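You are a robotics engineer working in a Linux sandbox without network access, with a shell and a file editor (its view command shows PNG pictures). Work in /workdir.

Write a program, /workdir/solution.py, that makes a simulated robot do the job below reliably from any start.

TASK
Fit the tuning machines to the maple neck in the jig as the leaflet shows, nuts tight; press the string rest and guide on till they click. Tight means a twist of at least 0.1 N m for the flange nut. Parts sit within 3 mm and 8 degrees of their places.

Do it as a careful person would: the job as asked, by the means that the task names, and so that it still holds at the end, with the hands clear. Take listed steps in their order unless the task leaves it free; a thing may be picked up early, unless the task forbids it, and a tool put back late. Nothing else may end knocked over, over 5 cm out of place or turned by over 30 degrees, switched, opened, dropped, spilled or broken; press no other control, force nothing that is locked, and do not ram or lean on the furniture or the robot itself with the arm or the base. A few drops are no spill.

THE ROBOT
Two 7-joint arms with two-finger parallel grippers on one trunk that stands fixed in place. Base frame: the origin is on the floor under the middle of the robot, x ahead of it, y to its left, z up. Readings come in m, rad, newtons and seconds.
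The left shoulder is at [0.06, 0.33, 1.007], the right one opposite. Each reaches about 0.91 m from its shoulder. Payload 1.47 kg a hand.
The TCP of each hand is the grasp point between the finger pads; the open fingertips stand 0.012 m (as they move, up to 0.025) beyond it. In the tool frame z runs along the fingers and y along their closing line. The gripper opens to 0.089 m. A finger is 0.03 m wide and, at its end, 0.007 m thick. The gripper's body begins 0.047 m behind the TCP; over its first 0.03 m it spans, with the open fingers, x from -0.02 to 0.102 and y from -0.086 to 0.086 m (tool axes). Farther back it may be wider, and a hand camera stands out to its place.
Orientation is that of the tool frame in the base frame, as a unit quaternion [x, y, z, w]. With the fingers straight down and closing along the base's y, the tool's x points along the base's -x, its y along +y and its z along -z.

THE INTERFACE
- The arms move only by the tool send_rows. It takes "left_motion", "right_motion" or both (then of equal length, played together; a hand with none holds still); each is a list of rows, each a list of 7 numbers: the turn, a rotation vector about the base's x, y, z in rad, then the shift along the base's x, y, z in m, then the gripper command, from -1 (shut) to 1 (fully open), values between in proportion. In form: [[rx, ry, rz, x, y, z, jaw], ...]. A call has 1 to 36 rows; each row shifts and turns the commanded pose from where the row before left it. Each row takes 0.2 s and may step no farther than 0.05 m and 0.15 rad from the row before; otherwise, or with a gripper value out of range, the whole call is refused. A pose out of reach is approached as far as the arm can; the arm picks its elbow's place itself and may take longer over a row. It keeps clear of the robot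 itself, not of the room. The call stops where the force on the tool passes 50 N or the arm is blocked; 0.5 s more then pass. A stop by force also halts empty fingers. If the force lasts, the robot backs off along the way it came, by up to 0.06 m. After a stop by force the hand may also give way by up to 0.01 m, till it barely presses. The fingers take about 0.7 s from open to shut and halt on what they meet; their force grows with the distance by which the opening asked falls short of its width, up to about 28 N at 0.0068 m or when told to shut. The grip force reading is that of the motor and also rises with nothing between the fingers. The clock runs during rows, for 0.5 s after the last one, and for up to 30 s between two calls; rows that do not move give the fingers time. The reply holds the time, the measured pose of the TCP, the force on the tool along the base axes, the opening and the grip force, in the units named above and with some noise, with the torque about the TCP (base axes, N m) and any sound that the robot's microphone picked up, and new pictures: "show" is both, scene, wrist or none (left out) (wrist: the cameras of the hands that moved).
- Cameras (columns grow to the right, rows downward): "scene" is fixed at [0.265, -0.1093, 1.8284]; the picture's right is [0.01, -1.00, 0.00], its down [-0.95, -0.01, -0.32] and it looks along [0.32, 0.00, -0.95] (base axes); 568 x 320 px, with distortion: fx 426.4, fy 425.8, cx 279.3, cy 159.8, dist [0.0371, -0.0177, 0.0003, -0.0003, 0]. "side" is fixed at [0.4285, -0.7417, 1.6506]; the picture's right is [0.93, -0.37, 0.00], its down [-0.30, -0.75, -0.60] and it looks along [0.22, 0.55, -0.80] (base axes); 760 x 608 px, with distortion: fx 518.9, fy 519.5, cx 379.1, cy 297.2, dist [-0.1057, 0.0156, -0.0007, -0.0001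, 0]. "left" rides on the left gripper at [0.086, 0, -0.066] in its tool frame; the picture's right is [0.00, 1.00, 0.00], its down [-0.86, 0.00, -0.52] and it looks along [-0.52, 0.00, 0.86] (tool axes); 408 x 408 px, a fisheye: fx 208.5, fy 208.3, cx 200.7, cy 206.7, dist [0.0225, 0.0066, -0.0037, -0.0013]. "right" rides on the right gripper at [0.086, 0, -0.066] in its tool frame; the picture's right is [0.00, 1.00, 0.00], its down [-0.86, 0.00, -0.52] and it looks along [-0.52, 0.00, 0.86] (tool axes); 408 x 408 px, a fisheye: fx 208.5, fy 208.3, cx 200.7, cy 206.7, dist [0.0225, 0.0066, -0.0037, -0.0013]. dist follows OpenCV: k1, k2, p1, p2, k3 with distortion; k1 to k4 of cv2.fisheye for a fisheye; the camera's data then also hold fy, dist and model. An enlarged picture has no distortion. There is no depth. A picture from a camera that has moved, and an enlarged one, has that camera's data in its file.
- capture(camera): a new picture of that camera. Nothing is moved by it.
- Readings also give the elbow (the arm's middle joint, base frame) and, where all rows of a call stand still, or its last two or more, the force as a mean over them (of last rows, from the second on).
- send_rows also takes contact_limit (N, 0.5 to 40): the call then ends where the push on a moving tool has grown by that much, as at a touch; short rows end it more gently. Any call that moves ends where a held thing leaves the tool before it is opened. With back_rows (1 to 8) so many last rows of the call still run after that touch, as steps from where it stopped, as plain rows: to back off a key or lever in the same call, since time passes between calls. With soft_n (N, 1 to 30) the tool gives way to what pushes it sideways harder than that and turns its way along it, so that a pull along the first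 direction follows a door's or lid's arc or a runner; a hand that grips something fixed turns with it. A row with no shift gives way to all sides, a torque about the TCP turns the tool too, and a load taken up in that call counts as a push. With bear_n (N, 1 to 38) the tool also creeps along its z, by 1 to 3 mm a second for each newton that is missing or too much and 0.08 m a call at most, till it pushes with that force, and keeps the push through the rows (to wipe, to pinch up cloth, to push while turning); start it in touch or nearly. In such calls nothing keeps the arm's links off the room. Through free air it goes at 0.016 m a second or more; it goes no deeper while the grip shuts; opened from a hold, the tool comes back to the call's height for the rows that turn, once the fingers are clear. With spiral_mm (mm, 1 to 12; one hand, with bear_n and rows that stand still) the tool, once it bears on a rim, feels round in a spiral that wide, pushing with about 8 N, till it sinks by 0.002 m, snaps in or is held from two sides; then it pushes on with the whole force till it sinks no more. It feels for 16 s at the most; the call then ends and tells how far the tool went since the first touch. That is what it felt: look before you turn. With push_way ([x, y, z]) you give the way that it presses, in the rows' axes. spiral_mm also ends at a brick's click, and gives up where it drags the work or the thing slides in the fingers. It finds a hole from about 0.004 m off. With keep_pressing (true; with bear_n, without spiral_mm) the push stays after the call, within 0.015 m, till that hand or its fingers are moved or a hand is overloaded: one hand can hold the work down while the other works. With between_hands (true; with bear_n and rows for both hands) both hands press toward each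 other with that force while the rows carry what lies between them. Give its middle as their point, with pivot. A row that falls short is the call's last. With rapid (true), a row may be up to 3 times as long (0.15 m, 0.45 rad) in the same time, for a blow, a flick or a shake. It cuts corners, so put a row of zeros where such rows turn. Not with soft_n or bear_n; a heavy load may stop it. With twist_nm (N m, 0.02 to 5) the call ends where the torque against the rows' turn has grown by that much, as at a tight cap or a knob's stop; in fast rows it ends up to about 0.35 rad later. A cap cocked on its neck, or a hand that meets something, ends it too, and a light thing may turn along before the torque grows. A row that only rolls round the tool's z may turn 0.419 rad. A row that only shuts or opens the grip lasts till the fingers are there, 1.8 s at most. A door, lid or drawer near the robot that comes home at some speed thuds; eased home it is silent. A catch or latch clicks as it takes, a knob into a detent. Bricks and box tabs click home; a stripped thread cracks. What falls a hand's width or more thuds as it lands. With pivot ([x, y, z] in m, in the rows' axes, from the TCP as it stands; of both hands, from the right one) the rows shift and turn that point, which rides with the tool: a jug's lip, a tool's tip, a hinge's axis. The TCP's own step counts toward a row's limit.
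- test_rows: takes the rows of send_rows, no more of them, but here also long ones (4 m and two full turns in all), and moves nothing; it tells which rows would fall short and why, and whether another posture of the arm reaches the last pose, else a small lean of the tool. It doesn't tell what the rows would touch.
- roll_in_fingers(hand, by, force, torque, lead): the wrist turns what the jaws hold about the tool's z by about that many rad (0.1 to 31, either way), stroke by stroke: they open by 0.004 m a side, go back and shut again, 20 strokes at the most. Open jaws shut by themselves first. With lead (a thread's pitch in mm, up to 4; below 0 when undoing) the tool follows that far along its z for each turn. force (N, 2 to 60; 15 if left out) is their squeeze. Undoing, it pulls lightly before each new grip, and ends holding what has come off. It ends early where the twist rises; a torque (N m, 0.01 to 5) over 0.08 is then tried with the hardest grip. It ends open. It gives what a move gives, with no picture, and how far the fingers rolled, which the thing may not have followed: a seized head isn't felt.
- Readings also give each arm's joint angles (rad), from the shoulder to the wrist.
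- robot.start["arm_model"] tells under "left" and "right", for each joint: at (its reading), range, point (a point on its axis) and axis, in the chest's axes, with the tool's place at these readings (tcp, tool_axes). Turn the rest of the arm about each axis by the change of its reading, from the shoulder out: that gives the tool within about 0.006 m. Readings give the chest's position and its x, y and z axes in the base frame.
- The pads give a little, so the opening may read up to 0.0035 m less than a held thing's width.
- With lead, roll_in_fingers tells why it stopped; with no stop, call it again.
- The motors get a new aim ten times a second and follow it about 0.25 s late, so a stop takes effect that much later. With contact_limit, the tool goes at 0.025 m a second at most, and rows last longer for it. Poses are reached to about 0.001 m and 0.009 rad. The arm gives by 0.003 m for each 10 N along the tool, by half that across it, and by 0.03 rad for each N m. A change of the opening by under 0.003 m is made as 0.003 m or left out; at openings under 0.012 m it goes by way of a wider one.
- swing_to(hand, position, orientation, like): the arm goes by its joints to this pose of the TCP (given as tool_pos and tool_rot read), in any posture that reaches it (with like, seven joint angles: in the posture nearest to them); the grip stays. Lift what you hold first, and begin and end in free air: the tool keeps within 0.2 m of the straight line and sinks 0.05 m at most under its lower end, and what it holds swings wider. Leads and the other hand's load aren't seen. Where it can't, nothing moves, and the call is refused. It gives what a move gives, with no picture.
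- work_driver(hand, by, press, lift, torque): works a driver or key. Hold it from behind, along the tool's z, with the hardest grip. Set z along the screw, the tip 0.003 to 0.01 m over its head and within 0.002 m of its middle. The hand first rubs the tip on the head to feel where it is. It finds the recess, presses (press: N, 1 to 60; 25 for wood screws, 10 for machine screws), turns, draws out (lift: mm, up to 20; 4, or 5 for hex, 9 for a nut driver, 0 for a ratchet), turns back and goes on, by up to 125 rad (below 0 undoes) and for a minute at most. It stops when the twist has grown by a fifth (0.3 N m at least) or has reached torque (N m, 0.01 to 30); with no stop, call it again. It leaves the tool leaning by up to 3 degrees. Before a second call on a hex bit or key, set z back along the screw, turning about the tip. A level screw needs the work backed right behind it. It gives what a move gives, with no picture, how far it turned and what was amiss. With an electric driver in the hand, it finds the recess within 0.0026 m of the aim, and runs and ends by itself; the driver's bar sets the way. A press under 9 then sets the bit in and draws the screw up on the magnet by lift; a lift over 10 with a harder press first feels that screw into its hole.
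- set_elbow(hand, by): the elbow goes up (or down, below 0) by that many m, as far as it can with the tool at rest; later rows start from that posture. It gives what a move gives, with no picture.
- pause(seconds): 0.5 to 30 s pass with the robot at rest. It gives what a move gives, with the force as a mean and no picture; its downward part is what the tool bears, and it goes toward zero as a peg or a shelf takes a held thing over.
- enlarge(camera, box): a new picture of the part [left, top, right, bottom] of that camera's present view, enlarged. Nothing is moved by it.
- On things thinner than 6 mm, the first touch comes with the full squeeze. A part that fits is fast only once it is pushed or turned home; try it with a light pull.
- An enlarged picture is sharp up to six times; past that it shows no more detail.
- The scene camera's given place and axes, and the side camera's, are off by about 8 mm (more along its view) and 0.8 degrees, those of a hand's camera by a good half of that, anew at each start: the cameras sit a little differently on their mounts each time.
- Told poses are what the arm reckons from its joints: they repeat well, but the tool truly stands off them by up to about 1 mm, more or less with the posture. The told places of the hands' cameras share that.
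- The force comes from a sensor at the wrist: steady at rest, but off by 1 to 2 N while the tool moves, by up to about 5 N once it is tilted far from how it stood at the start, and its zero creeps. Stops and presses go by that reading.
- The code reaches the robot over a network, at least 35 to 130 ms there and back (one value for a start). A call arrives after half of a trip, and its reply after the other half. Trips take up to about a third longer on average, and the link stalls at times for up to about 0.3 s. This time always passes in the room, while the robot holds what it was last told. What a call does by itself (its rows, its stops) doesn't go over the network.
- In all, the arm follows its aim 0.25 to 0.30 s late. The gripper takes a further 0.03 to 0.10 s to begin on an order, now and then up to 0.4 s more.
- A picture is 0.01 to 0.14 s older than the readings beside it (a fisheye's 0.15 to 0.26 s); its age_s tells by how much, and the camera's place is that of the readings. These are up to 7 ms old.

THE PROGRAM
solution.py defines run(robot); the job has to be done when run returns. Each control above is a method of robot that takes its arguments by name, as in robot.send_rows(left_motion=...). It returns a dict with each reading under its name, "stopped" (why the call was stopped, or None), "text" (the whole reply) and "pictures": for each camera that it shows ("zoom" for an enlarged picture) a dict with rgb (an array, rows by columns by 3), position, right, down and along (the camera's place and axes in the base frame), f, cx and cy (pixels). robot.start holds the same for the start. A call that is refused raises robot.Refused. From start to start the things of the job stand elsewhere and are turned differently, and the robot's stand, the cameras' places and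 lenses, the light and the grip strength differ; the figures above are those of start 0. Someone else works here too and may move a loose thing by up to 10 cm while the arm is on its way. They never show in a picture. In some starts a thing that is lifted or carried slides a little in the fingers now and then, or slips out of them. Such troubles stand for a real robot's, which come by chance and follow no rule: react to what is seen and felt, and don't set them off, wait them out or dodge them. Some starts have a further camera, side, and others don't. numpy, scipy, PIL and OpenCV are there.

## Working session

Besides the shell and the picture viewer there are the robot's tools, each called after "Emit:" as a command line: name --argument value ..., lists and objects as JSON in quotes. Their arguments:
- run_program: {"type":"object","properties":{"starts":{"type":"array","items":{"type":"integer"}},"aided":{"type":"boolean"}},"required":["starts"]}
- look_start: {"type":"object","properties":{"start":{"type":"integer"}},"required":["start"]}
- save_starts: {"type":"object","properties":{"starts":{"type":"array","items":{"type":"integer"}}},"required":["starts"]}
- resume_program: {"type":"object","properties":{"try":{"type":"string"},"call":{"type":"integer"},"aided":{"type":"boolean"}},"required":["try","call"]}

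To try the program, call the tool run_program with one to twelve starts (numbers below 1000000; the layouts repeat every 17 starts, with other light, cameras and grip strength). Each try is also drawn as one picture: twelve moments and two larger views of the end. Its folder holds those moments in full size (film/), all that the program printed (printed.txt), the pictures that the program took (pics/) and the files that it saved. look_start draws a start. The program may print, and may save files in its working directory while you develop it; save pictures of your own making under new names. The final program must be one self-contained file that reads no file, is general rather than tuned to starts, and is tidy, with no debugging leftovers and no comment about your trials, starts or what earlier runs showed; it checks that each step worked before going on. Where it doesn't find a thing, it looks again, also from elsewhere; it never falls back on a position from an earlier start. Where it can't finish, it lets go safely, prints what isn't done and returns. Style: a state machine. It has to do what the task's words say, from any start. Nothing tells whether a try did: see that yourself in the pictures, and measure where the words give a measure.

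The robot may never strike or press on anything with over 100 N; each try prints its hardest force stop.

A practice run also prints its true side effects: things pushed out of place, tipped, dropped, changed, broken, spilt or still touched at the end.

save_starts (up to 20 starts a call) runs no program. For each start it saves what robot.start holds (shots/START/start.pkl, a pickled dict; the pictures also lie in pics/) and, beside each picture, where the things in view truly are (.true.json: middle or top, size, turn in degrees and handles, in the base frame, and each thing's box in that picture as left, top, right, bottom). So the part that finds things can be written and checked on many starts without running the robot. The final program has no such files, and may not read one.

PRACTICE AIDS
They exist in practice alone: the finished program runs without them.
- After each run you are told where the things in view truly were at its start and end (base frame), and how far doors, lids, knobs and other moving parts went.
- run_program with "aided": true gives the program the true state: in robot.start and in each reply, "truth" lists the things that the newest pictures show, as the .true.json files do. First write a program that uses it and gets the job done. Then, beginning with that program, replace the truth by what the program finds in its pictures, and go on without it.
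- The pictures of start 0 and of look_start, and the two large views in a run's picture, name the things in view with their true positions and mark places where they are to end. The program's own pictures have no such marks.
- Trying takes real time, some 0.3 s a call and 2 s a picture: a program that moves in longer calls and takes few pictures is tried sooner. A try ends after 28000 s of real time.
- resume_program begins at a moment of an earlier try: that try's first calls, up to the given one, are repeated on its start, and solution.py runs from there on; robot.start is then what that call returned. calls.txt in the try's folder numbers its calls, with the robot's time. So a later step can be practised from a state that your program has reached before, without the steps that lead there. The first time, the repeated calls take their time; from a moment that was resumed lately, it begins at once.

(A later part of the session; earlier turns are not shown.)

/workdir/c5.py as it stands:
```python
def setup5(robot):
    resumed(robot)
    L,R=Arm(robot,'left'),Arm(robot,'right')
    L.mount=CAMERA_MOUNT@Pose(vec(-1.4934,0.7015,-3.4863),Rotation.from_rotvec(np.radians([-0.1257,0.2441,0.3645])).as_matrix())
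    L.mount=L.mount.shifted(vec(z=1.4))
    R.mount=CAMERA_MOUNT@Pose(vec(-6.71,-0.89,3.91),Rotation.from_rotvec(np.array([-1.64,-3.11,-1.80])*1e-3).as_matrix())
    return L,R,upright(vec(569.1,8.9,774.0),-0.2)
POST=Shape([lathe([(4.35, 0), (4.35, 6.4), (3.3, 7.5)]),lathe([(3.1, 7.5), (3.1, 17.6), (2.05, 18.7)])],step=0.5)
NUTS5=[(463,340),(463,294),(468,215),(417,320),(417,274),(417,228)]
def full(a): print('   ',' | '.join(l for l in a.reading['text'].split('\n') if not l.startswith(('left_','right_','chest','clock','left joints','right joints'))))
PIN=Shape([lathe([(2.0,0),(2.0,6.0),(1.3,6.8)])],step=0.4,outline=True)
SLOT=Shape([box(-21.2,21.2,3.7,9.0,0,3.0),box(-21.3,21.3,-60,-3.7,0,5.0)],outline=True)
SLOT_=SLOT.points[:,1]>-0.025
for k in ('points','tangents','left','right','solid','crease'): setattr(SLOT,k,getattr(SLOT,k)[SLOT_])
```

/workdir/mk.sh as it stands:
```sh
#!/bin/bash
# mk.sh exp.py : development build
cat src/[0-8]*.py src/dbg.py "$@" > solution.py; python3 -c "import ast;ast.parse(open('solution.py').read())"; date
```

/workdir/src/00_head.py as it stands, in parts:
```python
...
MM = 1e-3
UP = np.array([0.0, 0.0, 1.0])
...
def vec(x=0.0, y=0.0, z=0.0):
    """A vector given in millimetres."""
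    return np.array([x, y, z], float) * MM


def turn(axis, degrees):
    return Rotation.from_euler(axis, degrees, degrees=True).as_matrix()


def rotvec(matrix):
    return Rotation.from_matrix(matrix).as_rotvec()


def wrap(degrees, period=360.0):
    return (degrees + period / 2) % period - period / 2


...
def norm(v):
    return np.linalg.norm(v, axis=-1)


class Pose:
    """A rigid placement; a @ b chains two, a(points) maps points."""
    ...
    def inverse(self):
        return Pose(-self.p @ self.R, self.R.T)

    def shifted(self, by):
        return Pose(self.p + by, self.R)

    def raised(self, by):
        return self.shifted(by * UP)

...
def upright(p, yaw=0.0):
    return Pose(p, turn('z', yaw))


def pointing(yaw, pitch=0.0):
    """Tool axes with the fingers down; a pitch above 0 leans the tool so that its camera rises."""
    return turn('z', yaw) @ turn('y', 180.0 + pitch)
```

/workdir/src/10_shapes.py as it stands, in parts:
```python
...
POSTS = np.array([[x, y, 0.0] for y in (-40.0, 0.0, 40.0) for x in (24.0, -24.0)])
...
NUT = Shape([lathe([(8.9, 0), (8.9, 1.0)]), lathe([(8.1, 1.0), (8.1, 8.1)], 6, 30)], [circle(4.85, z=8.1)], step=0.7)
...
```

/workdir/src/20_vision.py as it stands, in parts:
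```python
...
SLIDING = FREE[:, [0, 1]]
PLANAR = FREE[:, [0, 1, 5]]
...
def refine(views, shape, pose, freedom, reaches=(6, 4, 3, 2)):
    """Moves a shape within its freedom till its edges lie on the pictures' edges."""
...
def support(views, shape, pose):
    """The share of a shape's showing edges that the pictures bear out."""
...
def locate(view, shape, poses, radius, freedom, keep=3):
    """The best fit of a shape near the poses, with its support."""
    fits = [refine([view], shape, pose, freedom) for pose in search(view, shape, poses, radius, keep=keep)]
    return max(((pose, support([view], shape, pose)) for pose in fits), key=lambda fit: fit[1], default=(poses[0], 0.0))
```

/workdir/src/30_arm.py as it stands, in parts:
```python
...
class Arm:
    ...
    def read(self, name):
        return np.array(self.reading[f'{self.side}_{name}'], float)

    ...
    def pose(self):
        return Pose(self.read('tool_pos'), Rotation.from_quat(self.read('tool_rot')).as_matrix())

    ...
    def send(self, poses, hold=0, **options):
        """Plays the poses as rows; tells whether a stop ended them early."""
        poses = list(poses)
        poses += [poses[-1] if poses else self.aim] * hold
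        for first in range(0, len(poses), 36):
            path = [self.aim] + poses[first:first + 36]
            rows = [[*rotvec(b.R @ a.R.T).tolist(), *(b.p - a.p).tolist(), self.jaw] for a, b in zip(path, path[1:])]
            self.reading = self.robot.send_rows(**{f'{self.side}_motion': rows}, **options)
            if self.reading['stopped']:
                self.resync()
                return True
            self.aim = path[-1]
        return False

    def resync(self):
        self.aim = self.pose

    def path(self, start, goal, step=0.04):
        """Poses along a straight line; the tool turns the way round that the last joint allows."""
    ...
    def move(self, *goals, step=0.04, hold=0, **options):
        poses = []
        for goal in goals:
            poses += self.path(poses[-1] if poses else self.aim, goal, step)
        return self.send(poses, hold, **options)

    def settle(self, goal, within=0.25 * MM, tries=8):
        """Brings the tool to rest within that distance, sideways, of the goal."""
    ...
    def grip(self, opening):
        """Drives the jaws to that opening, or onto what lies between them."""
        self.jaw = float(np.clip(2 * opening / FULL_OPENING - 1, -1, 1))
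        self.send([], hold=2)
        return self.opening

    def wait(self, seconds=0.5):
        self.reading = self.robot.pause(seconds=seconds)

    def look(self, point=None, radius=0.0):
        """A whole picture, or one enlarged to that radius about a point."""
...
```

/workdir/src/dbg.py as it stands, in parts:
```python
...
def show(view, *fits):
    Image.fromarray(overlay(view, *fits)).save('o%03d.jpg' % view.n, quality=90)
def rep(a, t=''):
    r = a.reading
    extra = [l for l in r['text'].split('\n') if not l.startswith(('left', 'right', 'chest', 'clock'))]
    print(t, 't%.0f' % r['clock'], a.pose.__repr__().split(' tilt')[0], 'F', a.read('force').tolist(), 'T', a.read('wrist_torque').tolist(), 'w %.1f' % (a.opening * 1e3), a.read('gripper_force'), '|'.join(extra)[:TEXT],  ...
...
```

View /workdir/pics/m.png

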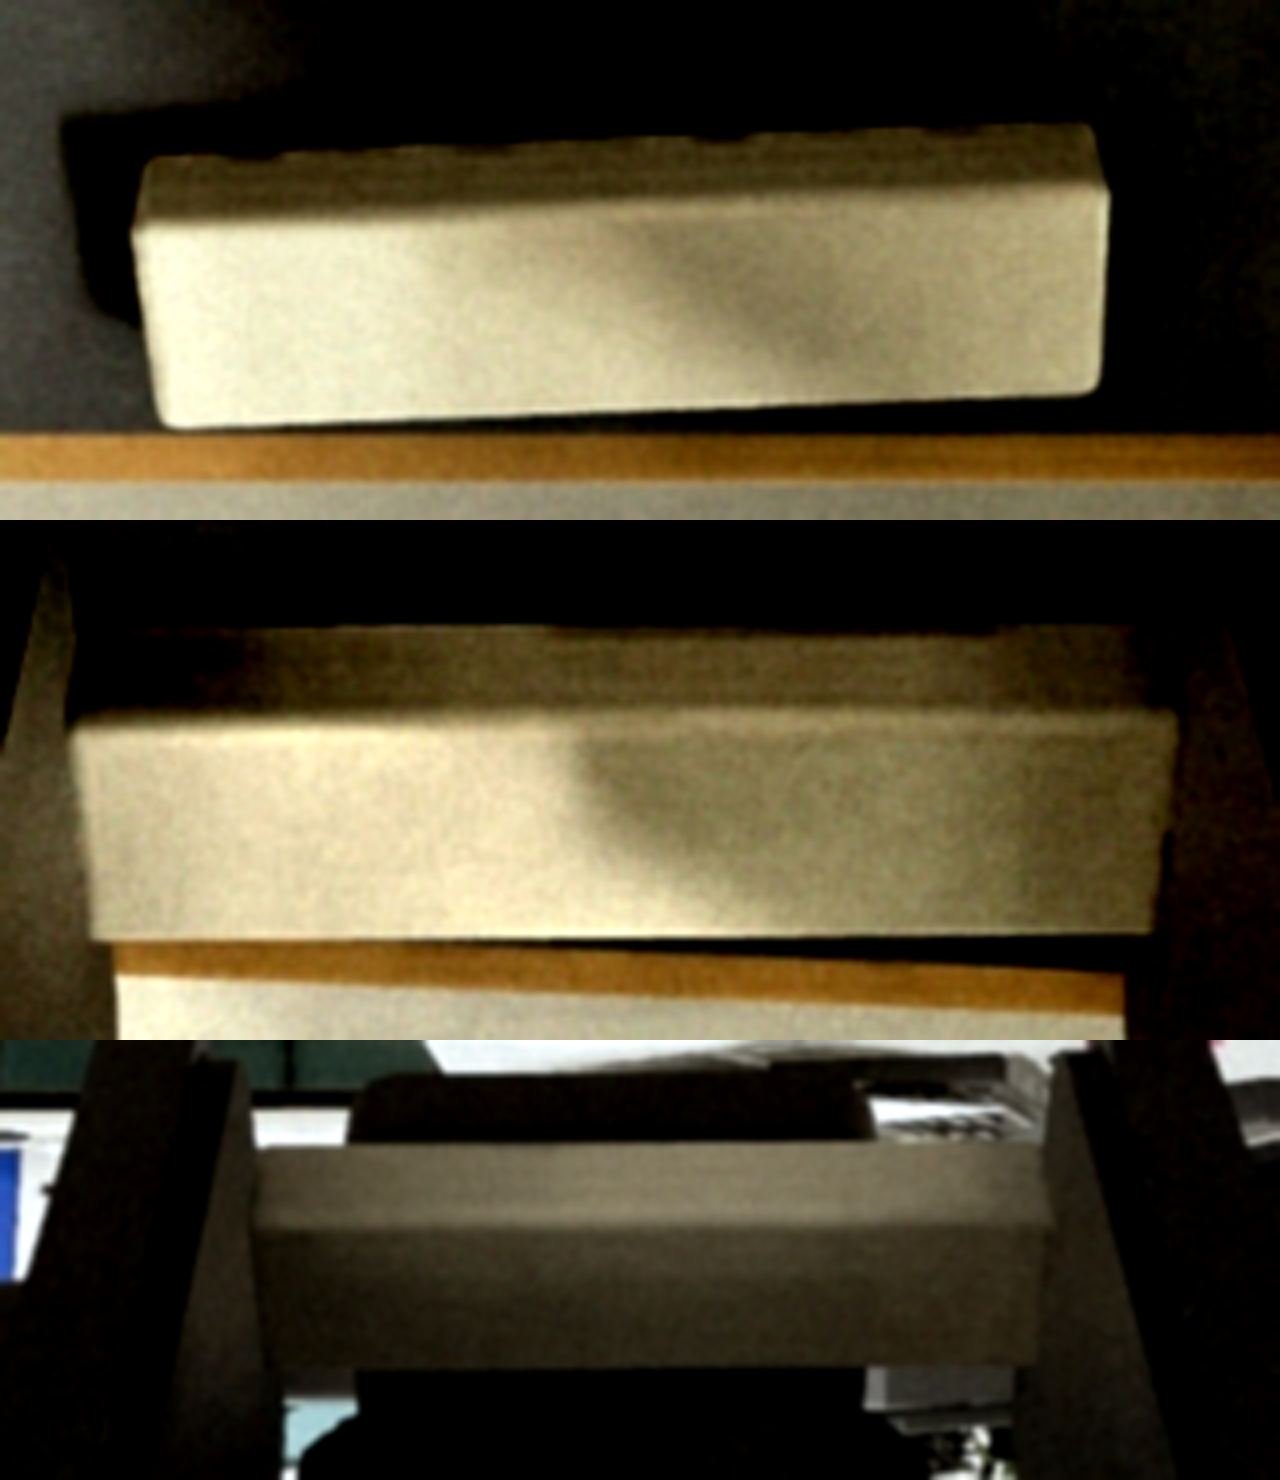

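```bash
cd /workdir && cat > e13.py <<'EOF'
def run(robot):
    global TEXT
    TEXT=0
    L,R,jig=setup5(robot)
    head=jig.raised(26*MM)
    g=Pose(vec(395.9,127.2,762),turn('z',93.9)@turn('x',90))
    grasp=Pose([*g.p[:2],0.761+0.0238],pointing(3.9))
    L.grip(0.052)
    L.move(Pose([*L.aim.p[:2],0.88],L.aim.R),grasp.raised(0.09),grasp.raised(0.01),hold=2); L.settle(grasp,0.5*MM,3); L.grip(0); rep(L,'grip'); full(L)
    inhand=L.pose.inverse()@g; inhand.p[1]=0
    L.move(L.aim.raised(0.05),hold=4); full(L)
    spot=np.array([0.44,0.0,0.90])
    A=pointing(-90,-45); A=Pose(spot-A@inhand.p,A)
    L.move(Pose(A.p,pointing(-90)),A,hold=3); rep(L,'A')
    spot=L.pose(inhand.p)
    Rb=turn('x',45)@pointing(180)
    B=Pose(spot-Rb@vec(z=26)+vec(1.5),Rb)
    R.grip(0.018)
    R.move(Pose(B(vec(z=-50)),Rb),hold=2)
    R.move(Pose(B(vec(z=-20)),Rb),step=0.01,hold=4); rep(R,'B-20')
    R.move(B,step=0.005,contact_limit=3); rep(R,'B'); print((R.pose.p-B.p)*1e3)
    R.grip(0); L.look(spot,0.03); L.grip(0.056)
    R.move(Pose(R.aim(vec(z=-60)),R.aim.R),step=0.015)
    L.move(Pose([0.42,0.25,0.98],pointing(-90)))
    inhand=Pose(vec(z=26),np.diag([1,-1,-1]))
    slot=head@Pose(vec(1.2,-97.5,6))
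    goal=Pose(vec(569.8,-88.7,838.3),pointing(180))
    R.move(Pose([*R.aim.p[:2],0.92],pointing(180)),goal.raised(0.05),goal.raised(0.016),hold=5)
    R.look(slot(vec(z=12)),0.035)
    y=0
    for i in range(6):
        g=goal.shifted(vec(y=y))
        R.settle(g.raised(7*MM),0.4*MM,2); 
        R.move(g.raised(-3*MM),step=0.002,contact_limit=3); rep(R,'down'); d=(R.pose.p-goal.p)*1e3; print(d)
        if d[2]<2.6: break
        y=d[1]+(0.5 if d[2]>5 else -0.5)
    R.look(slot(vec(z=8)),0.03)
    for f in (8,14,20,26,32,38):
        R.send([],hold=5,bear_n=f,soft_n=2); rep(R,f); print((R.pose.p-goal.p)*1e3); full(R); R.resync()
        if 'snap' in R.reading['text']: print([k for k in R.reading if not k.startswith(('left','right'))]); break
    R.move(R.aim.raised(0.001)); R.grip(0.016); R.move(R.aim.raised(0.02),hold=4)
    v=R.look(slot(vec(z=8)),0.03)
    r=robot.capture(camera='right')
    for t in r['truth']:
        if 'rest' in t['name']: print(t)
EOF
./mk.sh c5.py e13.py
```

```text
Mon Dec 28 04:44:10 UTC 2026
```

Emit:
resume_program --try "020_start5" --call 194 --aided true

```text
start 5: the program ran to its end; ended at 544 s after 34 calls; force stops 1, the hardest at 50 N; side effects: none; picture: runs/026_start5/film.png
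truly, at the start (base frame, m): tuning machine middle [0.602, 0.326, 0.781], turned -84.0 degrees; tuning machine middle [0.605, 0.273, 0.781], turned 175.0 degrees; tuning machine middle [0.602, 0.19, 0.781], turned -87.0 degrees; tuning machine middle [0.532, 0.304, 0.781], turned -94.0 degrees; tuning machine middle [0.528, 0.235, 0.781], turned 35.0 degrees; tuning machine middle [0.513, 0.142, 0.781], turned 45.0 degrees; maple neck middle [0.437, -0.223, 0.784], turned -90.0 degrees; flange nut middle [0.463, 0.34, 0.763], turned -90.0 degrees; flange nut middle [0.463, 0.294, 0.763], turned -73.0 degrees; flange nut middle [0.468, 0.215, 0.763], turned -177.0 degrees; flange nut middle [0.417, 0.32, 0.763], turned -39.0 degrees; flange nut middle [0.417, 0.274, 0.763], turned -22.0 degrees; flange nut middle [0.417, 0.228, 0.763], turned -5.0 degrees; bone string rest middle [0.396, 0.128, 0.762], turned -174.0 degrees; string guide middle [0.437, 0.182, 0.765], turned -90.0 degrees; neck kit board middle [0.515, -0.09, 0.76], turned -90.0 degrees
truly, at the end (base frame, m): tuning machine middle [0.609, -0.031, 0.796], turned -90.0 degrees; tuning machine middle [0.531, -0.03, 0.796], turned 90.0 degrees; tuning machine middle [0.609, 0.01, 0.796], turned -90.0 degrees; tuning machine middle [0.531, 0.01, 0.796], turned 89.0 degrees; tuning machine middle [0.609, 0.05, 0.796], turned -90.0 degrees; tuning machine middle [0.531, 0.049, 0.796], turned 90.0 degrees; maple neck middle [0.57, -0.223, 0.799], turned -90.0 degrees; flange nut middle [0.463, 0.34, 0.763], turned -90.0 degrees; flange nut middle [0.463, 0.294, 0.763], turned -73.0 degrees; flange nut middle [0.546, 0.01, 0.804], turned 135.0 degrees; flange nut middle [0.417, 0.32, 0.763], turned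 -39.0 degrees; flange nut middle [0.417, 0.274, 0.763], turned -22.0 degrees; flange nut middle [0.417, 0.228, 0.763], turned -5.0 degrees; bone string rest middle [0.57, -0.089, 0.812], turned 90.0 degrees; string guide middle [0.57, -0.057, 0.806], turned -93.0 degrees; neck kit board middle [0.515, -0.09, 0.76], turned -90.0 degrees
grip t500 <[395.6, 127.3, 783.6] yaw 4.1 F [0.0, -0.1, -0.1] T [0.01, -0.04, 0.01] w 42.0 22.8 
    stops so far: 1, the hardest at 50 N | stopped in row 2 (left hand): the force on the tool passed its limit at 50 N (the readings are from after the stop); the commanded pose is now the measured one
    stops so far: 1, the hardest at 50 N
A t511 <[439.4, 15.3, 915.3] yaw -89.9 F [-0.1, 0.4, -0.6] T [-0.1, -0.08, 0.01] w 42.0 23.4 
B-20 t519 <[441.0, -32.1, 932.8] yaw -179.8 F [-1.0, -0.8, 1.6] T [-0.11, -0.12, -0.13] w 17.7 0.1 
B t521 <[440.9, -17.0, 918.3] yaw -179.8 F [-1.3, -0.7, 1.6] T [-0.11, -0.15, -0.14] w 17.7 0.0 
[-0.0399  1.3754 -0.1256]
down t537 <[570.7, -88.7, 838.8] yaw 179.9 F [0.9, 0.1, 1.4] T [-0.04, 0.02, 0.01] w 6.1 22.1 
[0.9 0.  0.5]
8 t539 <[571.2, -88.5, 837.5] yaw 179.9 F [1.2, -0.8, 6.8] T [-0.03, 0.18, 0.0] w 6.1 22.7 
[ 1.4  0.2 -0.8]
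    heard: snap | stops so far: 1, the hardest at 50 N
['stopped', 'text', 'clock', 'chest position', 'chest axes', 'heard', 'stops so far', 'truth', 'pictures']
{'name': 'bone string rest', 'centre': [0.57, -0.089, 0.812], 'size': [0.006, 0.042, 0.012], 'yaw': 90.0, 'tilt': 0, 'foot_top_z': [0.806, 0.818]}
```

```bash
cd /workdir && python3 - <<'EOF'
from PIL import Image
import numpy as np,cv2
def crop(f,b,s):
    a=np.array(Image.open(f))[b[1]:b[3],b[0]:b[2]].astype(np.float32)
    lo,hi=np.percentile(a,50),np.percentile(a,99.8)
    a=np.clip((a-lo)/(hi-lo),0,1)*255
    return cv2.resize(a.astype(np.uint8),None,fx=s,fy=s,interpolation=cv2.INTER_CUBIC)
ims=[crop('runs/024_start5/v002.jpg',(150,30,260,330),3.5),crop('runs/026_start5/v004.jpg',(150,30,260,330),3.5),crop('runs/022_start5/v003.jpg',(160,20,270,320),3.5),crop('runs/026_start5/v002.jpg',(150,60,260,360),3.5)]
Image.fromarray(np.hstack(ims)).save('pics/m.png')
EOF
```

```text
(no output)
```

View /workdir/pics/m.png

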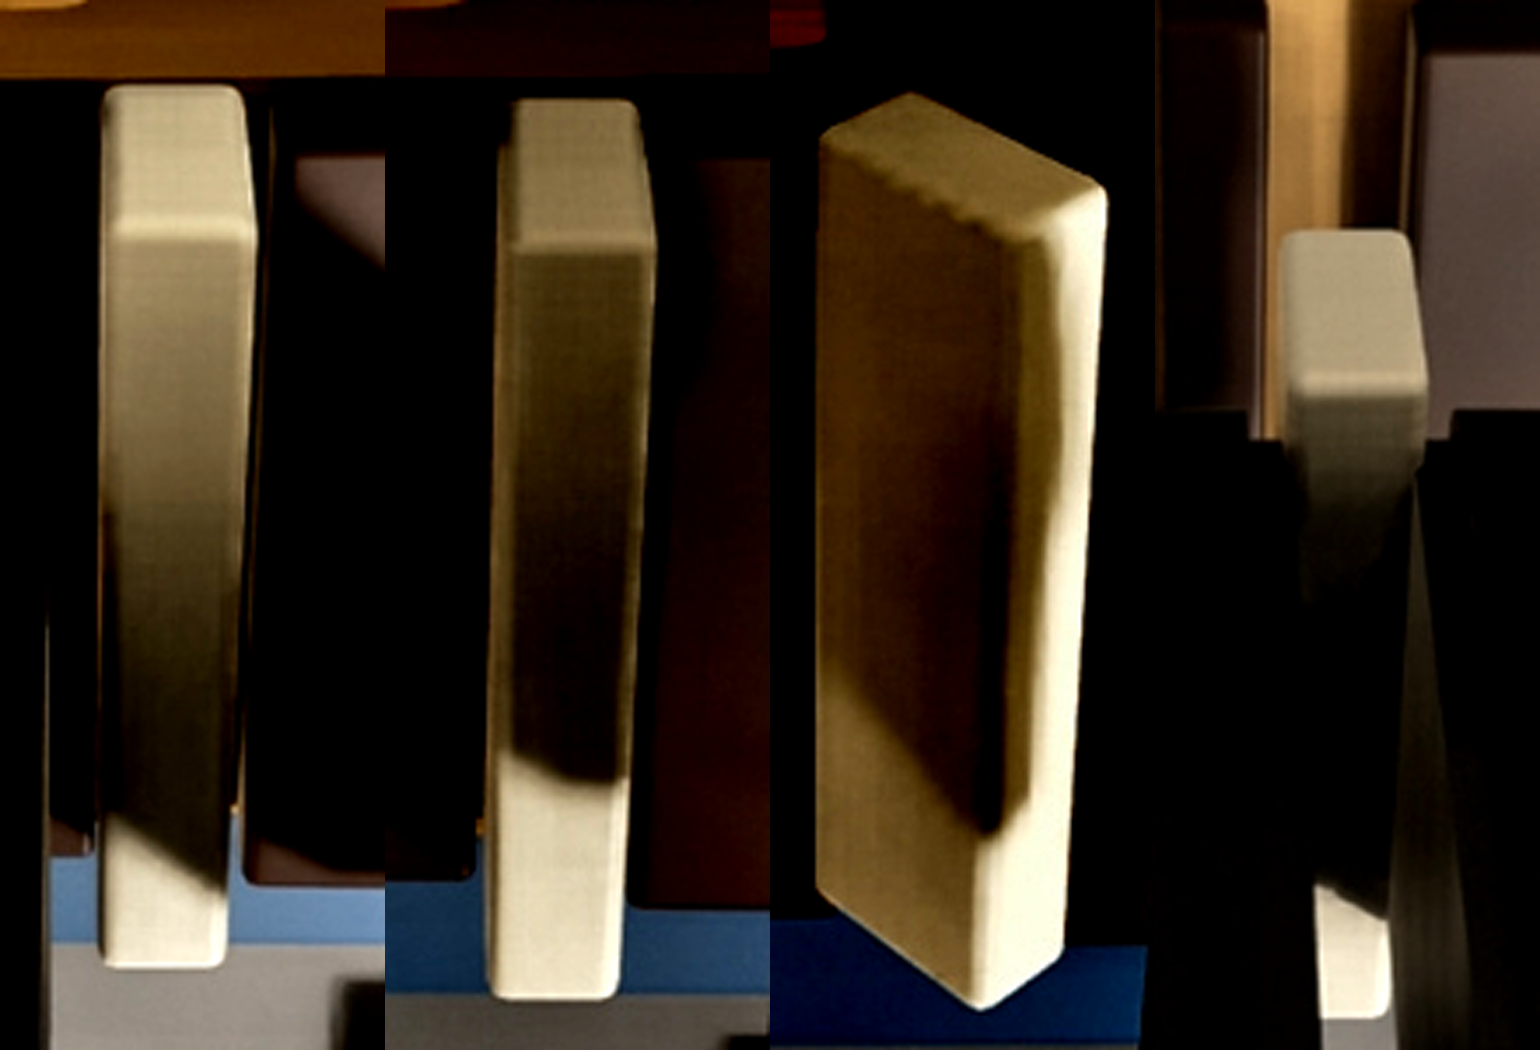

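```bash
cd /workdir && cat > e17.py <<'EOF'
def run(robot):
    global TEXT
    TEXT=0
    L,R,jig=setup5(robot)
    grasp=Pose(vec(395.9,127.2,784.8),pointing(3.9))
    L.grip(0.052)
    L.move(Pose([*L.aim.p[:2],0.88],L.aim.R),grasp.raised(0.09),grasp.raised(0.01),hold=2)
    for dz,steps in ((0,(0.046,0.043,0.040,0)),(0,(0.045,0)),(1,(0,)),(0,(0.0405,0)),(0,(0,))):
        L.move(grasp.raised(0.005),grasp.raised(dz*MM),hold=4); rep(L,'at')
        for s in steps:
            L.grip(s); rep(L,s); full(L)
        L.grip(0.052)
EOF
./mk.sh c5.py e17.py
```

```text
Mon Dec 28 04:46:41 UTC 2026
```

Emit:
resume_program --try "020_start5" --call 194

```text
start 5: the program ran to its end; ended at 521 s after 24 calls; force stops 0; side effects: none; picture: runs/027_start5/film.png
truly, at the start (base frame, m): tuning machine middle [0.602, 0.326, 0.781], turned -84.0 degrees; tuning machine middle [0.605, 0.273, 0.781], turned 175.0 degrees; tuning machine middle [0.602, 0.19, 0.781], turned -87.0 degrees; tuning machine middle [0.532, 0.304, 0.781], turned -94.0 degrees; tuning machine middle [0.528, 0.235, 0.781], turned 35.0 degrees; tuning machine middle [0.513, 0.142, 0.781], turned 45.0 degrees; maple neck middle [0.437, -0.223, 0.784], turned -90.0 degrees; flange nut middle [0.463, 0.34, 0.763], turned -90.0 degrees; flange nut middle [0.463, 0.294, 0.763], turned -73.0 degrees; flange nut middle [0.468, 0.215, 0.763], turned -177.0 degrees; flange nut middle [0.417, 0.32, 0.763], turned -39.0 degrees; flange nut middle [0.417, 0.274, 0.763], turned -22.0 degrees; flange nut middle [0.417, 0.228, 0.763], turned -5.0 degrees; bone string rest middle [0.396, 0.128, 0.762], turned -174.0 degrees; string guide middle [0.437, 0.182, 0.765], turned -90.0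 degrees; neck kit board middle [0.515, -0.09, 0.76], turned -90.0 degrees
truly, at the end (base frame, m): tuning machine middle [0.609, -0.031, 0.796], turned -90.0 degrees; tuning machine middle [0.531, -0.03, 0.796], turned 90.0 degrees; tuning machine middle [0.609, 0.01, 0.796], turned -90.0 degrees; tuning machine middle [0.531, 0.01, 0.796], turned 88.0 degrees; tuning machine middle [0.609, 0.05, 0.796], turned -90.0 degrees; tuning machine middle [0.531, 0.049, 0.796], turned 90.0 degrees; maple neck middle [0.571, -0.224, 0.799], turned -90.0 degrees; flange nut middle [0.463, 0.34, 0.763], turned -90.0 degrees; flange nut middle [0.463, 0.294, 0.763], turned -73.0 degrees; flange nut middle [0.546, 0.009, 0.804], turned 134.0 degrees; flange nut middle [0.417, 0.32, 0.763], turned -39.0 degrees; flange nut middle [0.417, 0.274, 0.763], turned -22.0 degrees; flange nut middle [0.417, 0.228, 0.763], turned -5.0 degrees; bone string rest middle [0.397, 0.128, 0.762], turned -12.0 degrees; string guide middle [0.57, -0.058, 0.806], turned -93.0 degrees; neck kit board middle [0.515, -0.09, 0.76], turned -90.0 degrees
at t494 <[393.7, 128.3, 781.7] yaw 4.0 F [-2.3, 1.1, 10.0] T [0.08, 0.15, 0.01] w 52.8 2.0 
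0.046 t496 <[393.9, 127.7, 782.5] yaw 3.8 F [-0.2, 0.5, 1.1] T [-0.06, -0.01, 0.02] w 46.1 0.3 
    stopped in row 1 (left hand): the held thing left the tool; the commanded pose is now the measured one
0.043 t497 <[393.8, 127.6, 783.0] yaw 3.8 F [-1.1, 0.3, 2.6] T [-0.04, 0.02, -0.04] w 42.0 8.8 
    
0.04 t498 <[394.1, 127.5, 783.0] yaw 3.8 F [-0.6, -0.2, 3.5] T [-0.07, 0.02, 0.02] w 42.0 18.2 
    
0 t500 <[394.3, 127.4, 783.0] yaw 3.8 F [-0.8, 0.8, 3.9] T [-0.13, 0.04, 0.01] w 42.0 22.2 
    
at t503 <[395.7, 127.5, 784.4] yaw 3.8 F [-0.3, 0.3, -0.4] T [-0.04, -0.05, 0.02] w 51.9 0.1 
0.045 t504 <[395.7, 127.4, 784.4] yaw 3.8 F [-0.2, 0.2, -0.5] T [-0.02, -0.04, 0.01] w 45.2 0.1 
    
0 t505 <[395.7, 127.4, 784.4] yaw 3.8 F [-0.2, 0.4, -0.4] T [-0.03, -0.04, 0.01] w 42.0 22.8 
    
at t508 <[395.9, 127.4, 785.8] yaw 3.8 F [-0.3, 0.3, -0.4] T [-0.03, -0.05, 0.01] w 51.9 0.0 
0 t510 <[395.9, 127.4, 785.8] yaw 3.8 F [-0.3, 0.3, -0.3] T [-0.04, -0.05, 0.01] w 42.0 23.2 
    
at t513 <[396.0, 127.5, 784.5] yaw 3.8 F [-0.4, 0.2, -0.4] T [-0.02, -0.07, 0.02] w 51.9 0.1 
0.0405 t515 <[396.0, 127.5, 784.5] yaw 3.8 F [-0.1, 0.2, -0.5] T [-0.03, -0.04, 0.02] w 42.0 18.1 
    
0 t516 <[396.0, 127.5, 784.5] yaw 3.8 F [-0.5, 0.2, -0.3] T [-0.03, -0.08, 0.02] w 42.0 22.4 
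    
at t519 <[396.1, 127.5, 784.4] yaw 3.9 F [-0.2, 0.3, -0.6] T [-0.03, -0.03, 0.02] w 51.9 0.0 
0 t520 <[396.1, 127.5, 784.4] yaw 3.9 F [-0.3, 0.2, -0.5] T [-0.02, -0.06, 0.02] w 42.0 23.0
```

```bash
cd /workdir && cat > e17.py <<'EOF'
def d(a,t):
    print(t,'miss',((a.pose.p-a.aim.p)*1e3).round(1),(rotvec(a.pose.R@a.aim.R.T)*57.3).round(1),a.read('force'),a.reading['stopped'] or '')
def run(robot):
    L,R,jig=setup5(robot)
    print(L.pose)
    L.send([],hold=4); d(L,'still')
    L.move(L.aim.raised(0.01),hold=4); d(L,'up')
    L.move(L.aim.raised(0.02),hold=4); d(L,'up')
    top=Pose(vec(569.1,-57.9,835.9),pointing(180))
    L.resync(); L.grip(0)
    L.move(top.raised(0.02),hold=4); d(L,'back')
    for opt in (dict(bear_n=30),dict(bear_n=30,soft_n=2)):
        L.resync()
        L.move(top.raised(0.005),hold=4); d(L,'near')
        L.move(top.raised(-0.003),step=0.003,contact_limit=3); d(L,'touch')
        L.send([],hold=6,**opt); d(L,'bear')
        L.wait(0.5); d(L,'wait')
        L.wait(2); d(L,'wait')
        L.move(L.aim.raised(0.01),hold=4); d(L,'up')
        L.wait(2); d(L,'wait')
        L.move(L.aim.raised(0.01),hold=4); d(L,'up')
        L.move(L.aim.shifted(vec(-40)),hold=4); d(L,'side')
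        L.move(L.aim.shifted(vec(40)),hold=4); d(L,'side')
EOF
./mk.sh c5.py e17.py
```

```text
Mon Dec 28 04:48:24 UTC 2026
```

Emit:
resume_program --try "020_start5" --call 194

```text
start 5: the program ran to its end; ended at 529 s after 27 calls; force stops 0; side effects: neck blank is still touched; picture: runs/028_start5/film.png
truly, at the start (base frame, m): tuning machine middle [0.602, 0.326, 0.781], turned -84.0 degrees; tuning machine middle [0.605, 0.273, 0.781], turned 175.0 degrees; tuning machine middle [0.602, 0.19, 0.781], turned -87.0 degrees; tuning machine middle [0.532, 0.304, 0.781], turned -94.0 degrees; tuning machine middle [0.528, 0.235, 0.781], turned 35.0 degrees; tuning machine middle [0.513, 0.142, 0.781], turned 45.0 degrees; maple neck middle [0.437, -0.223, 0.784], turned -90.0 degrees; flange nut middle [0.463, 0.34, 0.763], turned -90.0 degrees; flange nut middle [0.463, 0.294, 0.763], turned -73.0 degrees; flange nut middle [0.468, 0.215, 0.763], turned -177.0 degrees; flange nut middle [0.417, 0.32, 0.763], turned -39.0 degrees; flange nut middle [0.417, 0.274, 0.763], turned -22.0 degrees; flange nut middle [0.417, 0.228, 0.763], turned -5.0 degrees; bone string rest middle [0.396, 0.128, 0.762], turned -174.0 degrees; string guide middle [0.437, 0.182, 0.765], turned -90.0 degrees; neck kit board middle [0.515, -0.09, 0.76], turned -90.0 degrees
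truly, at the end (base frame, m): tuning machine middle [0.634, -0.031, 0.796], turned -93.0 degrees; tuning machine middle [0.556, -0.028, 0.796], turned 87.0 degrees; tuning machine middle [0.636, 0.009, 0.796], turned -93.0 degrees; tuning machine middle [0.558, 0.013, 0.802], turned 86.0 degrees; tuning machine middle [0.637, 0.049, 0.796], turned -93.0 degrees; tuning machine middle [0.56, 0.052, 0.796], turned 87.0 degrees; maple neck middle [0.587, -0.222, 0.802], turned -93.0 degrees; flange nut middle [0.464, 0.34, 0.763], turned -90.0 degrees; flange nut middle [0.464, 0.294, 0.763], turned -73.0 degrees; flange nut middle [0.573, 0.012, 0.81], turned 133.0 degrees; flange nut middle [0.418, 0.32, 0.763], turned -39.0 degrees; flange nut middle [0.418, 0.274, 0.763], turned -22.0 degrees; flange nut middle [0.418, 0.228, 0.763], turned -5.0 degrees; bone string rest middle [0.397, 0.128, 0.762], turned -172.0 degrees; string guide middle [0.594, -0.056, 0.811], turned -76.0 degrees; neck kit board middle [0.516, -0.09, 0.76], turned -90.0 degrees
<[569.8, -57.6, 836.1] yaw -180.0 tilt 179.6>
still miss [0. 0. 0.] [0. 0. 0.] [-0.1  0.3 -0.3] 
up miss [-2.6  1.6 -7.4] [-0.   0.9  0. ] [-0.3  0.4 -0.4] 
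up miss [-2.7  1.9 -7.6] [-0.   0.9  0. ] [-0.2  0.3 -0.6] 
back miss [ 0.1  0.  -0.1] [ 0.2 -0.2  0. ] [-0.2  0.2 -0.4] 
near miss [-0.1  0.1  0.3] [-0.2  0.1  0. ] [-0.2  0.2 -0.5] 
touch miss [0. 0. 0.] [0. 0. 0.] [-0.3  0.3  0.2] stopped in row 3 (left hand): the force on the tool changed by as much as was asked; the commanded pose now lies on the row's line, as far along as the tool got
bear miss [ 0.8 -1.1 -0.7] [-0.1 -0.3  0. ] [-11.9  10.1  29.5] 
wait miss [ 0.8 -1.3 -0.7] [-0.2 -0.5  0. ] [-11.4   9.5  30.6] 
wait miss [ 1.3 -1.7 -0.7] [-0.2 -0.6  0. ] [-10.7   8.6  30.1] 
up miss [  1.2  -1.7 -10.5] [-0.1 -0.5  0. ] [-4.3  3.3 15.7] 
wait miss [  1.2  -1.7 -10.5] [-0.1 -0.5  0. ] [-4.1  3.2 15.5] 
up miss [  0.8  -1.3 -20.2] [-0.1 -0.3  0. ] [ 0.7 -0.8  2.4] 
side miss [ -0.3   0.1 -22.5] [ 0.1  0.  -0. ] [-0.3  0.3 -0.6] 
side miss [-11.   -3.2 -21.1] [ 0.5  1.1 -0.3] [-20.3   5.1   8.2] 
near miss [ 8.   1.4 -1.6] [-0.2 -1.   0.3] [-5.1 -0.2  0. ] 
touch miss [0. 0. 0.] [0. 0. 0.] [-2.9  0.5 -1.2] stopped in row 3 (left hand): the force on the tool changed by as much as was asked; the commanded pose now lies on the row's line, as far along as the tool got
bear miss [-1.1 -1.6 -7.6] [-0.2 -0.5 -0.2] [-6.4  2.8 25.2] 
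wait miss [-1.1 -1.7 -7.8] [-0.2 -0.5 -0.3] [-6.2  2.5 24.9] 
wait miss [-1.1 -1.7 -7.9] [-0.2 -0.5 -0.3] [-6.   2.3 24.7] 
up miss [ -2.3  -1.4 -18.5] [-0.1 -0.  -0. ] [-1.5 -2.  10.6] 
wait miss [ -2.3  -1.3 -18.6] [-0.1  0.1 -0. ] [-1.5 -1.8 10.8] 
up miss [ -4.1   2.8 -28.4] [0.6 0.5 0.1] [-0.2  0.2  0.1] 
side miss [ -4.3   2.8 -28.4] [0.5 0.6 0. ] [-0.3  0.  -0.5] 
side miss [ -4.5   3.3 -28.3] [0.5 0.6 0. ] [-0.2  0.  -0.5]
```

```bash
cd /workdir && python3 - <<'EOF'
s=open('src/30_arm.py').read()
s=s.replace('''            if self.reading['stopped']:
                self.resync()
                return True
''','''            if self.reading['stopped']:
                self.aim = self.pose
                if "row's line" in self.reading['stopped']:
                    way = (path[-1].p - path[0].p) / max(norm(path[-1].p - path[0].p), 1e-9)
                    self.aim = Pose(path[0].p + way * (way @ (self.pose.p - path[0].p)), path[0].R)
                return True
''')
open('src/30_arm.py','w').write(s)
EOF
cat > e10.py <<'EOF'
def corner(pitch,height,inset):
    R=pointing(0,pitch)
    return Pose(vec(inset,0,height)-R@vec(-15,0,25.1),R)
def run(robot):
    global TEXT
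    TEXT=0
    L,R,jig=setup5(robot)
    head=jig.raised(26*MM)
    for nut,post,pitch,hi,span,step in ((2,3,0,330,300,0.41),(5,2,22,210,120,0.1)):
        L.grip(0.022)
        x,y=NUTS5[nut]
        g=upright(vec(x-0.8,y-1,759))
        L.move(Pose([*L.aim.p[:2],0.9],L.aim.R),Pose([*g.p[:2],0.9],pointing(180)),Pose(g.p+vec(z=55),pointing(180)),hold=5)
        v=L.look(g.p,0.02)
        g,s=locate(v,NUT,[upright(g.p,a) for a in range(0,60,10)],4*MM,PLANAR); print('nut',g,s)
        hold=corner(pitch,2.2,15 if pitch==0 else 5)
        g=upright(g.p,150+wrap(g.yaw+30-150,60))
        L.move((g@hold).raised(0.012)); L.settle(g@hold,0.5*MM,3); rep(L,'at')
        L.grip(0); rep(L,'grip')
        inhand=L.pose.inverse()@g@upright(vec(),30)
        post=head@Pose(POSTS[post]*MM)
        at=lambda yaw,z: upright(post.p+z*UP,yaw)@hold
        L.move(L.aim.raised(0.1),at(hi,0.08),at(hi,0.024),hold=5)
        v=L.look(post(vec(z=15)),0.025)
        p1=refine([v],NUT,v.tool@inhand,PLANAR); post=refine([v],POST,post,SLIDING); show(v,(NUT,p1),(POST,post)); print(v.tool@inhand,p1,post,support([v],NUT,p1),support([v],POST,post))
        inhand=v.tool.inverse()@p1
        goal=Pose(post.p-at(hi,0).R@inhand.p,at(hi,0).R)
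        L.settle(goal.raised(20*MM),0.4*MM,3); rep(L,'above')
        L.move(goal,step=0.003,contact_limit=3); rep(L,'down'); z=(L.pose.p-goal.p)[2]; print((L.pose.p-goal.p)*1e3)
        L.move(L.aim.raised(-0.001))
        for i in range(40):
            n=int(np.ceil(np.radians(span)/step))
            if pitch==0: rows=[Pose(L.aim.p,pointing(hi-span*k/n)) for k in range(1,n+1)]
            else: rows=[at(hi-span*k/n,max(z,0)) for k in range(1,n+1)]
            stop=L.send(rows,twist_nm=0.11); rep(L,'stroke'); 
            z-=span/360*MM
            if stop: full(L); L.wait(); rep(L,'rest'); break
            L.grip(0.021)
            if pitch==0: L.send([Pose(L.aim.p,pointing(hi-span*k/n)) for k in range(n-1,-1,-1)]+[at(hi,max(z,0))])
            else: L.send([at(hi-span*k/n,max(z,0)) for k in range(n-1,-1,-1)],hold=1)
            L.grip(0)
            if i<2: rep(L,'  regrip')
        L.grip(0.024); L.move(L.aim.raised(0.02),hold=4)
        v=L.look(post(vec(z=8)),0.02)
        g,s=locate(v,NUT,[upright(post.p,a) for a in range(0,60,6)],2*MM,PLANAR); print(g,s); show(v,(NUT,g))
EOF
./mk.sh c5.py e10.py
```

```text
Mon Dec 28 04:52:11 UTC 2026
```

Emit:
resume_program --try "016_start5" --call 125

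```text
start 5: the program crashed; ended at 355 s after 60 calls; force stops 0; side effects: none; picture: runs/029_start5/film.png
truly, at the start (base frame, m): tuning machine middle [0.602, 0.326, 0.781], turned -84.0 degrees; tuning machine middle [0.605, 0.273, 0.781], turned 175.0 degrees; tuning machine middle [0.602, 0.19, 0.781], turned -87.0 degrees; tuning machine middle [0.532, 0.304, 0.781], turned -94.0 degrees; tuning machine middle [0.528, 0.235, 0.781], turned 35.0 degrees; tuning machine middle [0.513, 0.142, 0.781], turned 45.0 degrees; maple neck middle [0.437, -0.223, 0.784], turned -90.0 degrees; flange nut middle [0.463, 0.34, 0.763], turned -90.0 degrees; flange nut middle [0.463, 0.294, 0.763], turned -73.0 degrees; flange nut middle [0.468, 0.215, 0.763], turned -177.0 degrees; flange nut middle [0.417, 0.32, 0.763], turned -39.0 degrees; flange nut middle [0.417, 0.274, 0.763], turned -22.0 degrees; flange nut middle [0.417, 0.228, 0.763], turned -5.0 degrees; bone string rest middle [0.396, 0.128, 0.762], turned -174.0 degrees; string guide middle [0.437, 0.182, 0.765], turned -90.0 degrees; neck kit board middle [0.515, -0.09, 0.76], turned -90.0 degrees
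truly, at the end (base frame, m): tuning machine middle [0.609, -0.03, 0.796], turned -90.0 degrees; tuning machine middle [0.531, -0.03, 0.796], turned 89.0 degrees; tuning machine middle [0.609, 0.01, 0.796], turned -89.0 degrees; tuning machine middle [0.531, 0.01, 0.796], turned 88.0 degrees; tuning machine middle [0.608, 0.05, 0.796], turned -90.0 degrees; tuning machine middle [0.531, 0.049, 0.796], turned 90.0 degrees; maple neck middle [0.57, -0.224, 0.799], turned -90.0 degrees; flange nut middle [0.463, 0.34, 0.763], turned -90.0 degrees; flange nut middle [0.463, 0.294, 0.763], turned -73.0 degrees; flange nut middle [0.546, 0.01, 0.804], turned -12.0 degrees; flange nut middle [0.417, 0.32, 0.763], turned -39.0 degrees; flange nut middle [0.417, 0.274, 0.763], turned -22.0 degrees; flange nut middle [0.417, 0.228, 0.763], turned -5.0 degrees; bone string rest middle [0.396, 0.128, 0.762], turned -173.0 degrees; string guide middle [0.437, 0.182, 0.765], turned -90.0 degrees; label cassette middle [0.72, 0.27, 0.774], turned -90.0 degrees
.0] w 13.9 23.0 
[0.6395 0.2436 6.0003]
stroke t266 <[545.3, 9.7, 832.0] yaw -68.4 F [-0.6, 0.3, 1.6] T [-0.01, 0.04, 0.01] w 13.9 22.3 
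  regrip t272 <[545.9, 10.1, 832.0] yaw -128.4 F [-0.4, 0.1, -0.2] T [-0.02, -0.09, 0.0] w 13.9 23.2 
stroke t275 <[545.3, 10.4, 831.3] yaw -68.7 F [-1.8, -0.9, -0.3] T [-0.06, 0.01, 0.01] w 13.9 22.8 
  regrip t281 <[546.0, 10.4, 831.1] yaw -128.6 F [-0.4, -0.1, 0.0] T [0.02, -0.06, 0.01] w 13.9 22.7 
stroke t285 <[545.8, 10.5, 830.6] yaw -68.4 F [-0.5, -0.3, -0.2] T [-0.02, -0.06, 0.01] w 13.9 23.1 
stroke t295 <[545.8, 10.6, 829.4] yaw -68.5 F [-2.3, 1.0, -0.4] T [0.03, 0.06, 0.02] w 13.9 23.3 
stroke t305 <[545.5, 10.6, 829.0] yaw -68.7 F [-1.6, 0.2, -0.2] T [0.01, 0.02, 0.01] w 13.9 22.9 
stroke t315 <[545.5, 10.3, 828.9] yaw -68.2 F [-0.4, -0.3, -0.2] T [0.02, 0.02, 0.0] w 13.9 23.0 
stroke t326 <[545.7, 10.7, 827.3] yaw -68.4 F [0.1, -0.1, 0.0] T [-0.02, 0.0, 0.0] w 13.9 22.5 
stroke t336 <[545.8, 9.8, 826.5] yaw -68.6 F [-0.8, -1.7, -0.3] T [-0.06, -0.01, 0.0] w 13.9 22.8 
stroke t343 <[545.6, 9.7, 827.2] yaw -160.0 F [-0.3, 0.3, 0.0] T [-0.04, -0.03, -0.16] w 14.5 22.2 
    stopped in row 3 (left hand): the torque grew by the amount asked; the commanded pose is now the measured one
rest t344 <[545.6, 9.7, 827.2] yaw -159.9 F [-0.5, 0.3, -0.2] T [-0.08, -0.02, -0.08] w 13.9 22.6 
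<[545.4, 9.5, 800.0] yaw 48.4 tilt 0.0> 0.7337801664571145
nut <[417.3, 227.8, 759.0] yaw 54.9 tilt 0.0> 0.8617959007618796
Traceback (most recent call last):
  File "solution.py", line 528, in run
    L.move((g@hold).raised(0.012)); L.settle(g@hold,0.5*MM,3); rep(L,'at')
                                    ~~~~~~~~^^^^^^^^^^^^^^^^^
  File "solution.py", line 433, in settle
    self.send([goal.raised(2 * MM), goal], hold=2)
    ~~~~~~~~~^^^^^^^^^^^^^^^^^^^^^^^^^^^^^^^^^^^^^
  File "solution.py", line 392, in send
    self.reading = self.robot.send_rows(**{f'{self.side}_motion': rows}, **options)
                   ~~~~~~~~~~~~~~~~~~~~^^^^^^^^^^^^^^^^^^^^^^^^^^^^^^^^^^^^^^^^^^^^
Refused: row 1 steps farther than a row can; nothing moved
```

```bash
cd /workdir; cat runs/029_start5/printed.txt | cut -c1-150 | head -24
```

```text
nut <[467.6, 214.1, 759.0] yaw 2.6 tilt 0.0> 0.8353397440594008
at t246 <[467.8, 214.1, 785.9] yaw 152.7 F [-0.3, 0.1, -0.1] T [-0.02, -0.06, 0.0] w 22.0 0.0 
grip t248 <[467.8, 214.1, 785.9] yaw 152.7 F [-0.3, 0.1, -0.3] T [-0.02, -0.05, -0.01] w 13.9 22.6 
<[544.8, 9.8, 825.4] yaw 0.1 tilt 0.2> <[544.8, 9.7, 825.4] yaw 0.0 tilt 0.2> <[545.1, 8.9, 800.0] yaw -0.2 tilt 0.0> 0.8225537799289274 0.33552745028
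above t261 <[545.5, 9.0, 846.9] yaw -29.7 F [-0.3, 0.1, -0.3] T [-0.02, -0.05, 0.0] w 13.9 22.8 
down t263 <[545.5, 9.1, 832.9] yaw -29.7 F [-0.3, 0.0, -0.1] T [0.02, -0.08, 0.0] w 13.9 23.0 
[0.6395 0.2436 6.0003]
stroke t266 <[545.3, 9.7, 832.0] yaw -68.4 F [-0.6, 0.3, 1.6] T [-0.01, 0.04, 0.01] w 13.9 22.3 
  regrip t272 <[545.9, 10.1, 832.0] yaw -128.4 F [-0.4, 0.1, -0.2] T [-0.02, -0.09, 0.0] w 13.9 23.2 
stroke t275 <[545.3, 10.4, 831.3] yaw -68.7 F [-1.8, -0.9, -0.3] T [-0.06, 0.01, 0.01] w 13.9 22.8 
  regrip t281 <[546.0, 10.4, 831.1] yaw -128.6 F [-0.4, -0.1, 0.0] T [0.02, -0.06, 0.01] w 13.9 22.7 
stroke t285 <[545.8, 10.5, 830.6] yaw -68.4 F [-0.5, -0.3, -0.2] T [-0.02, -0.06, 0.01] w 13.9 23.1 
stroke t295 <[545.8, 10.6, 829.4] yaw -68.5 F [-2.3, 1.0, -0.4] T [0.03, 0.06, 0.02] w 13.9 23.3 
stroke t305 <[545.5, 10.6, 829.0] yaw -68.7 F [-1.6, 0.2, -0.2] T [0.01, 0.02, 0.01] w 13.9 22.9 
stroke t315 <[545.5, 10.3, 828.9] yaw -68.2 F [-0.4, -0.3, -0.2] T [0.02, 0.02, 0.0] w 13.9 23.0 
stroke t326 <[545.7, 10.7, 827.3] yaw -68.4 F [0.1, -0.1, 0.0] T [-0.02, 0.0, 0.0] w 13.9 22.5 
stroke t336 <[545.8, 9.8, 826.5] yaw -68.6 F [-0.8, -1.7, -0.3] T [-0.06, -0.01, 0.0] w 13.9 22.8 
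stroke t343 <[545.6, 9.7, 827.2] yaw -160.0 F [-0.3, 0.3, 0.0] T [-0.04, -0.03, -0.16] w 14.5 22.2 
    stopped in row 3 (left hand): the torque grew by the amount asked; the commanded pose is now the measured one
rest t344 <[545.6, 9.7, 827.2] yaw -159.9 F [-0.5, 0.3, -0.2] T [-0.08, -0.02, -0.08] w 13.9 22.6 
<[545.4, 9.5, 800.0] yaw 48.4 tilt 0.0> 0.7337801664571145
nut <[417.3, 227.8, 759.0] yaw 54.9 tilt 0.0> 0.8617959007618796
Traceback (most recent call last):
```

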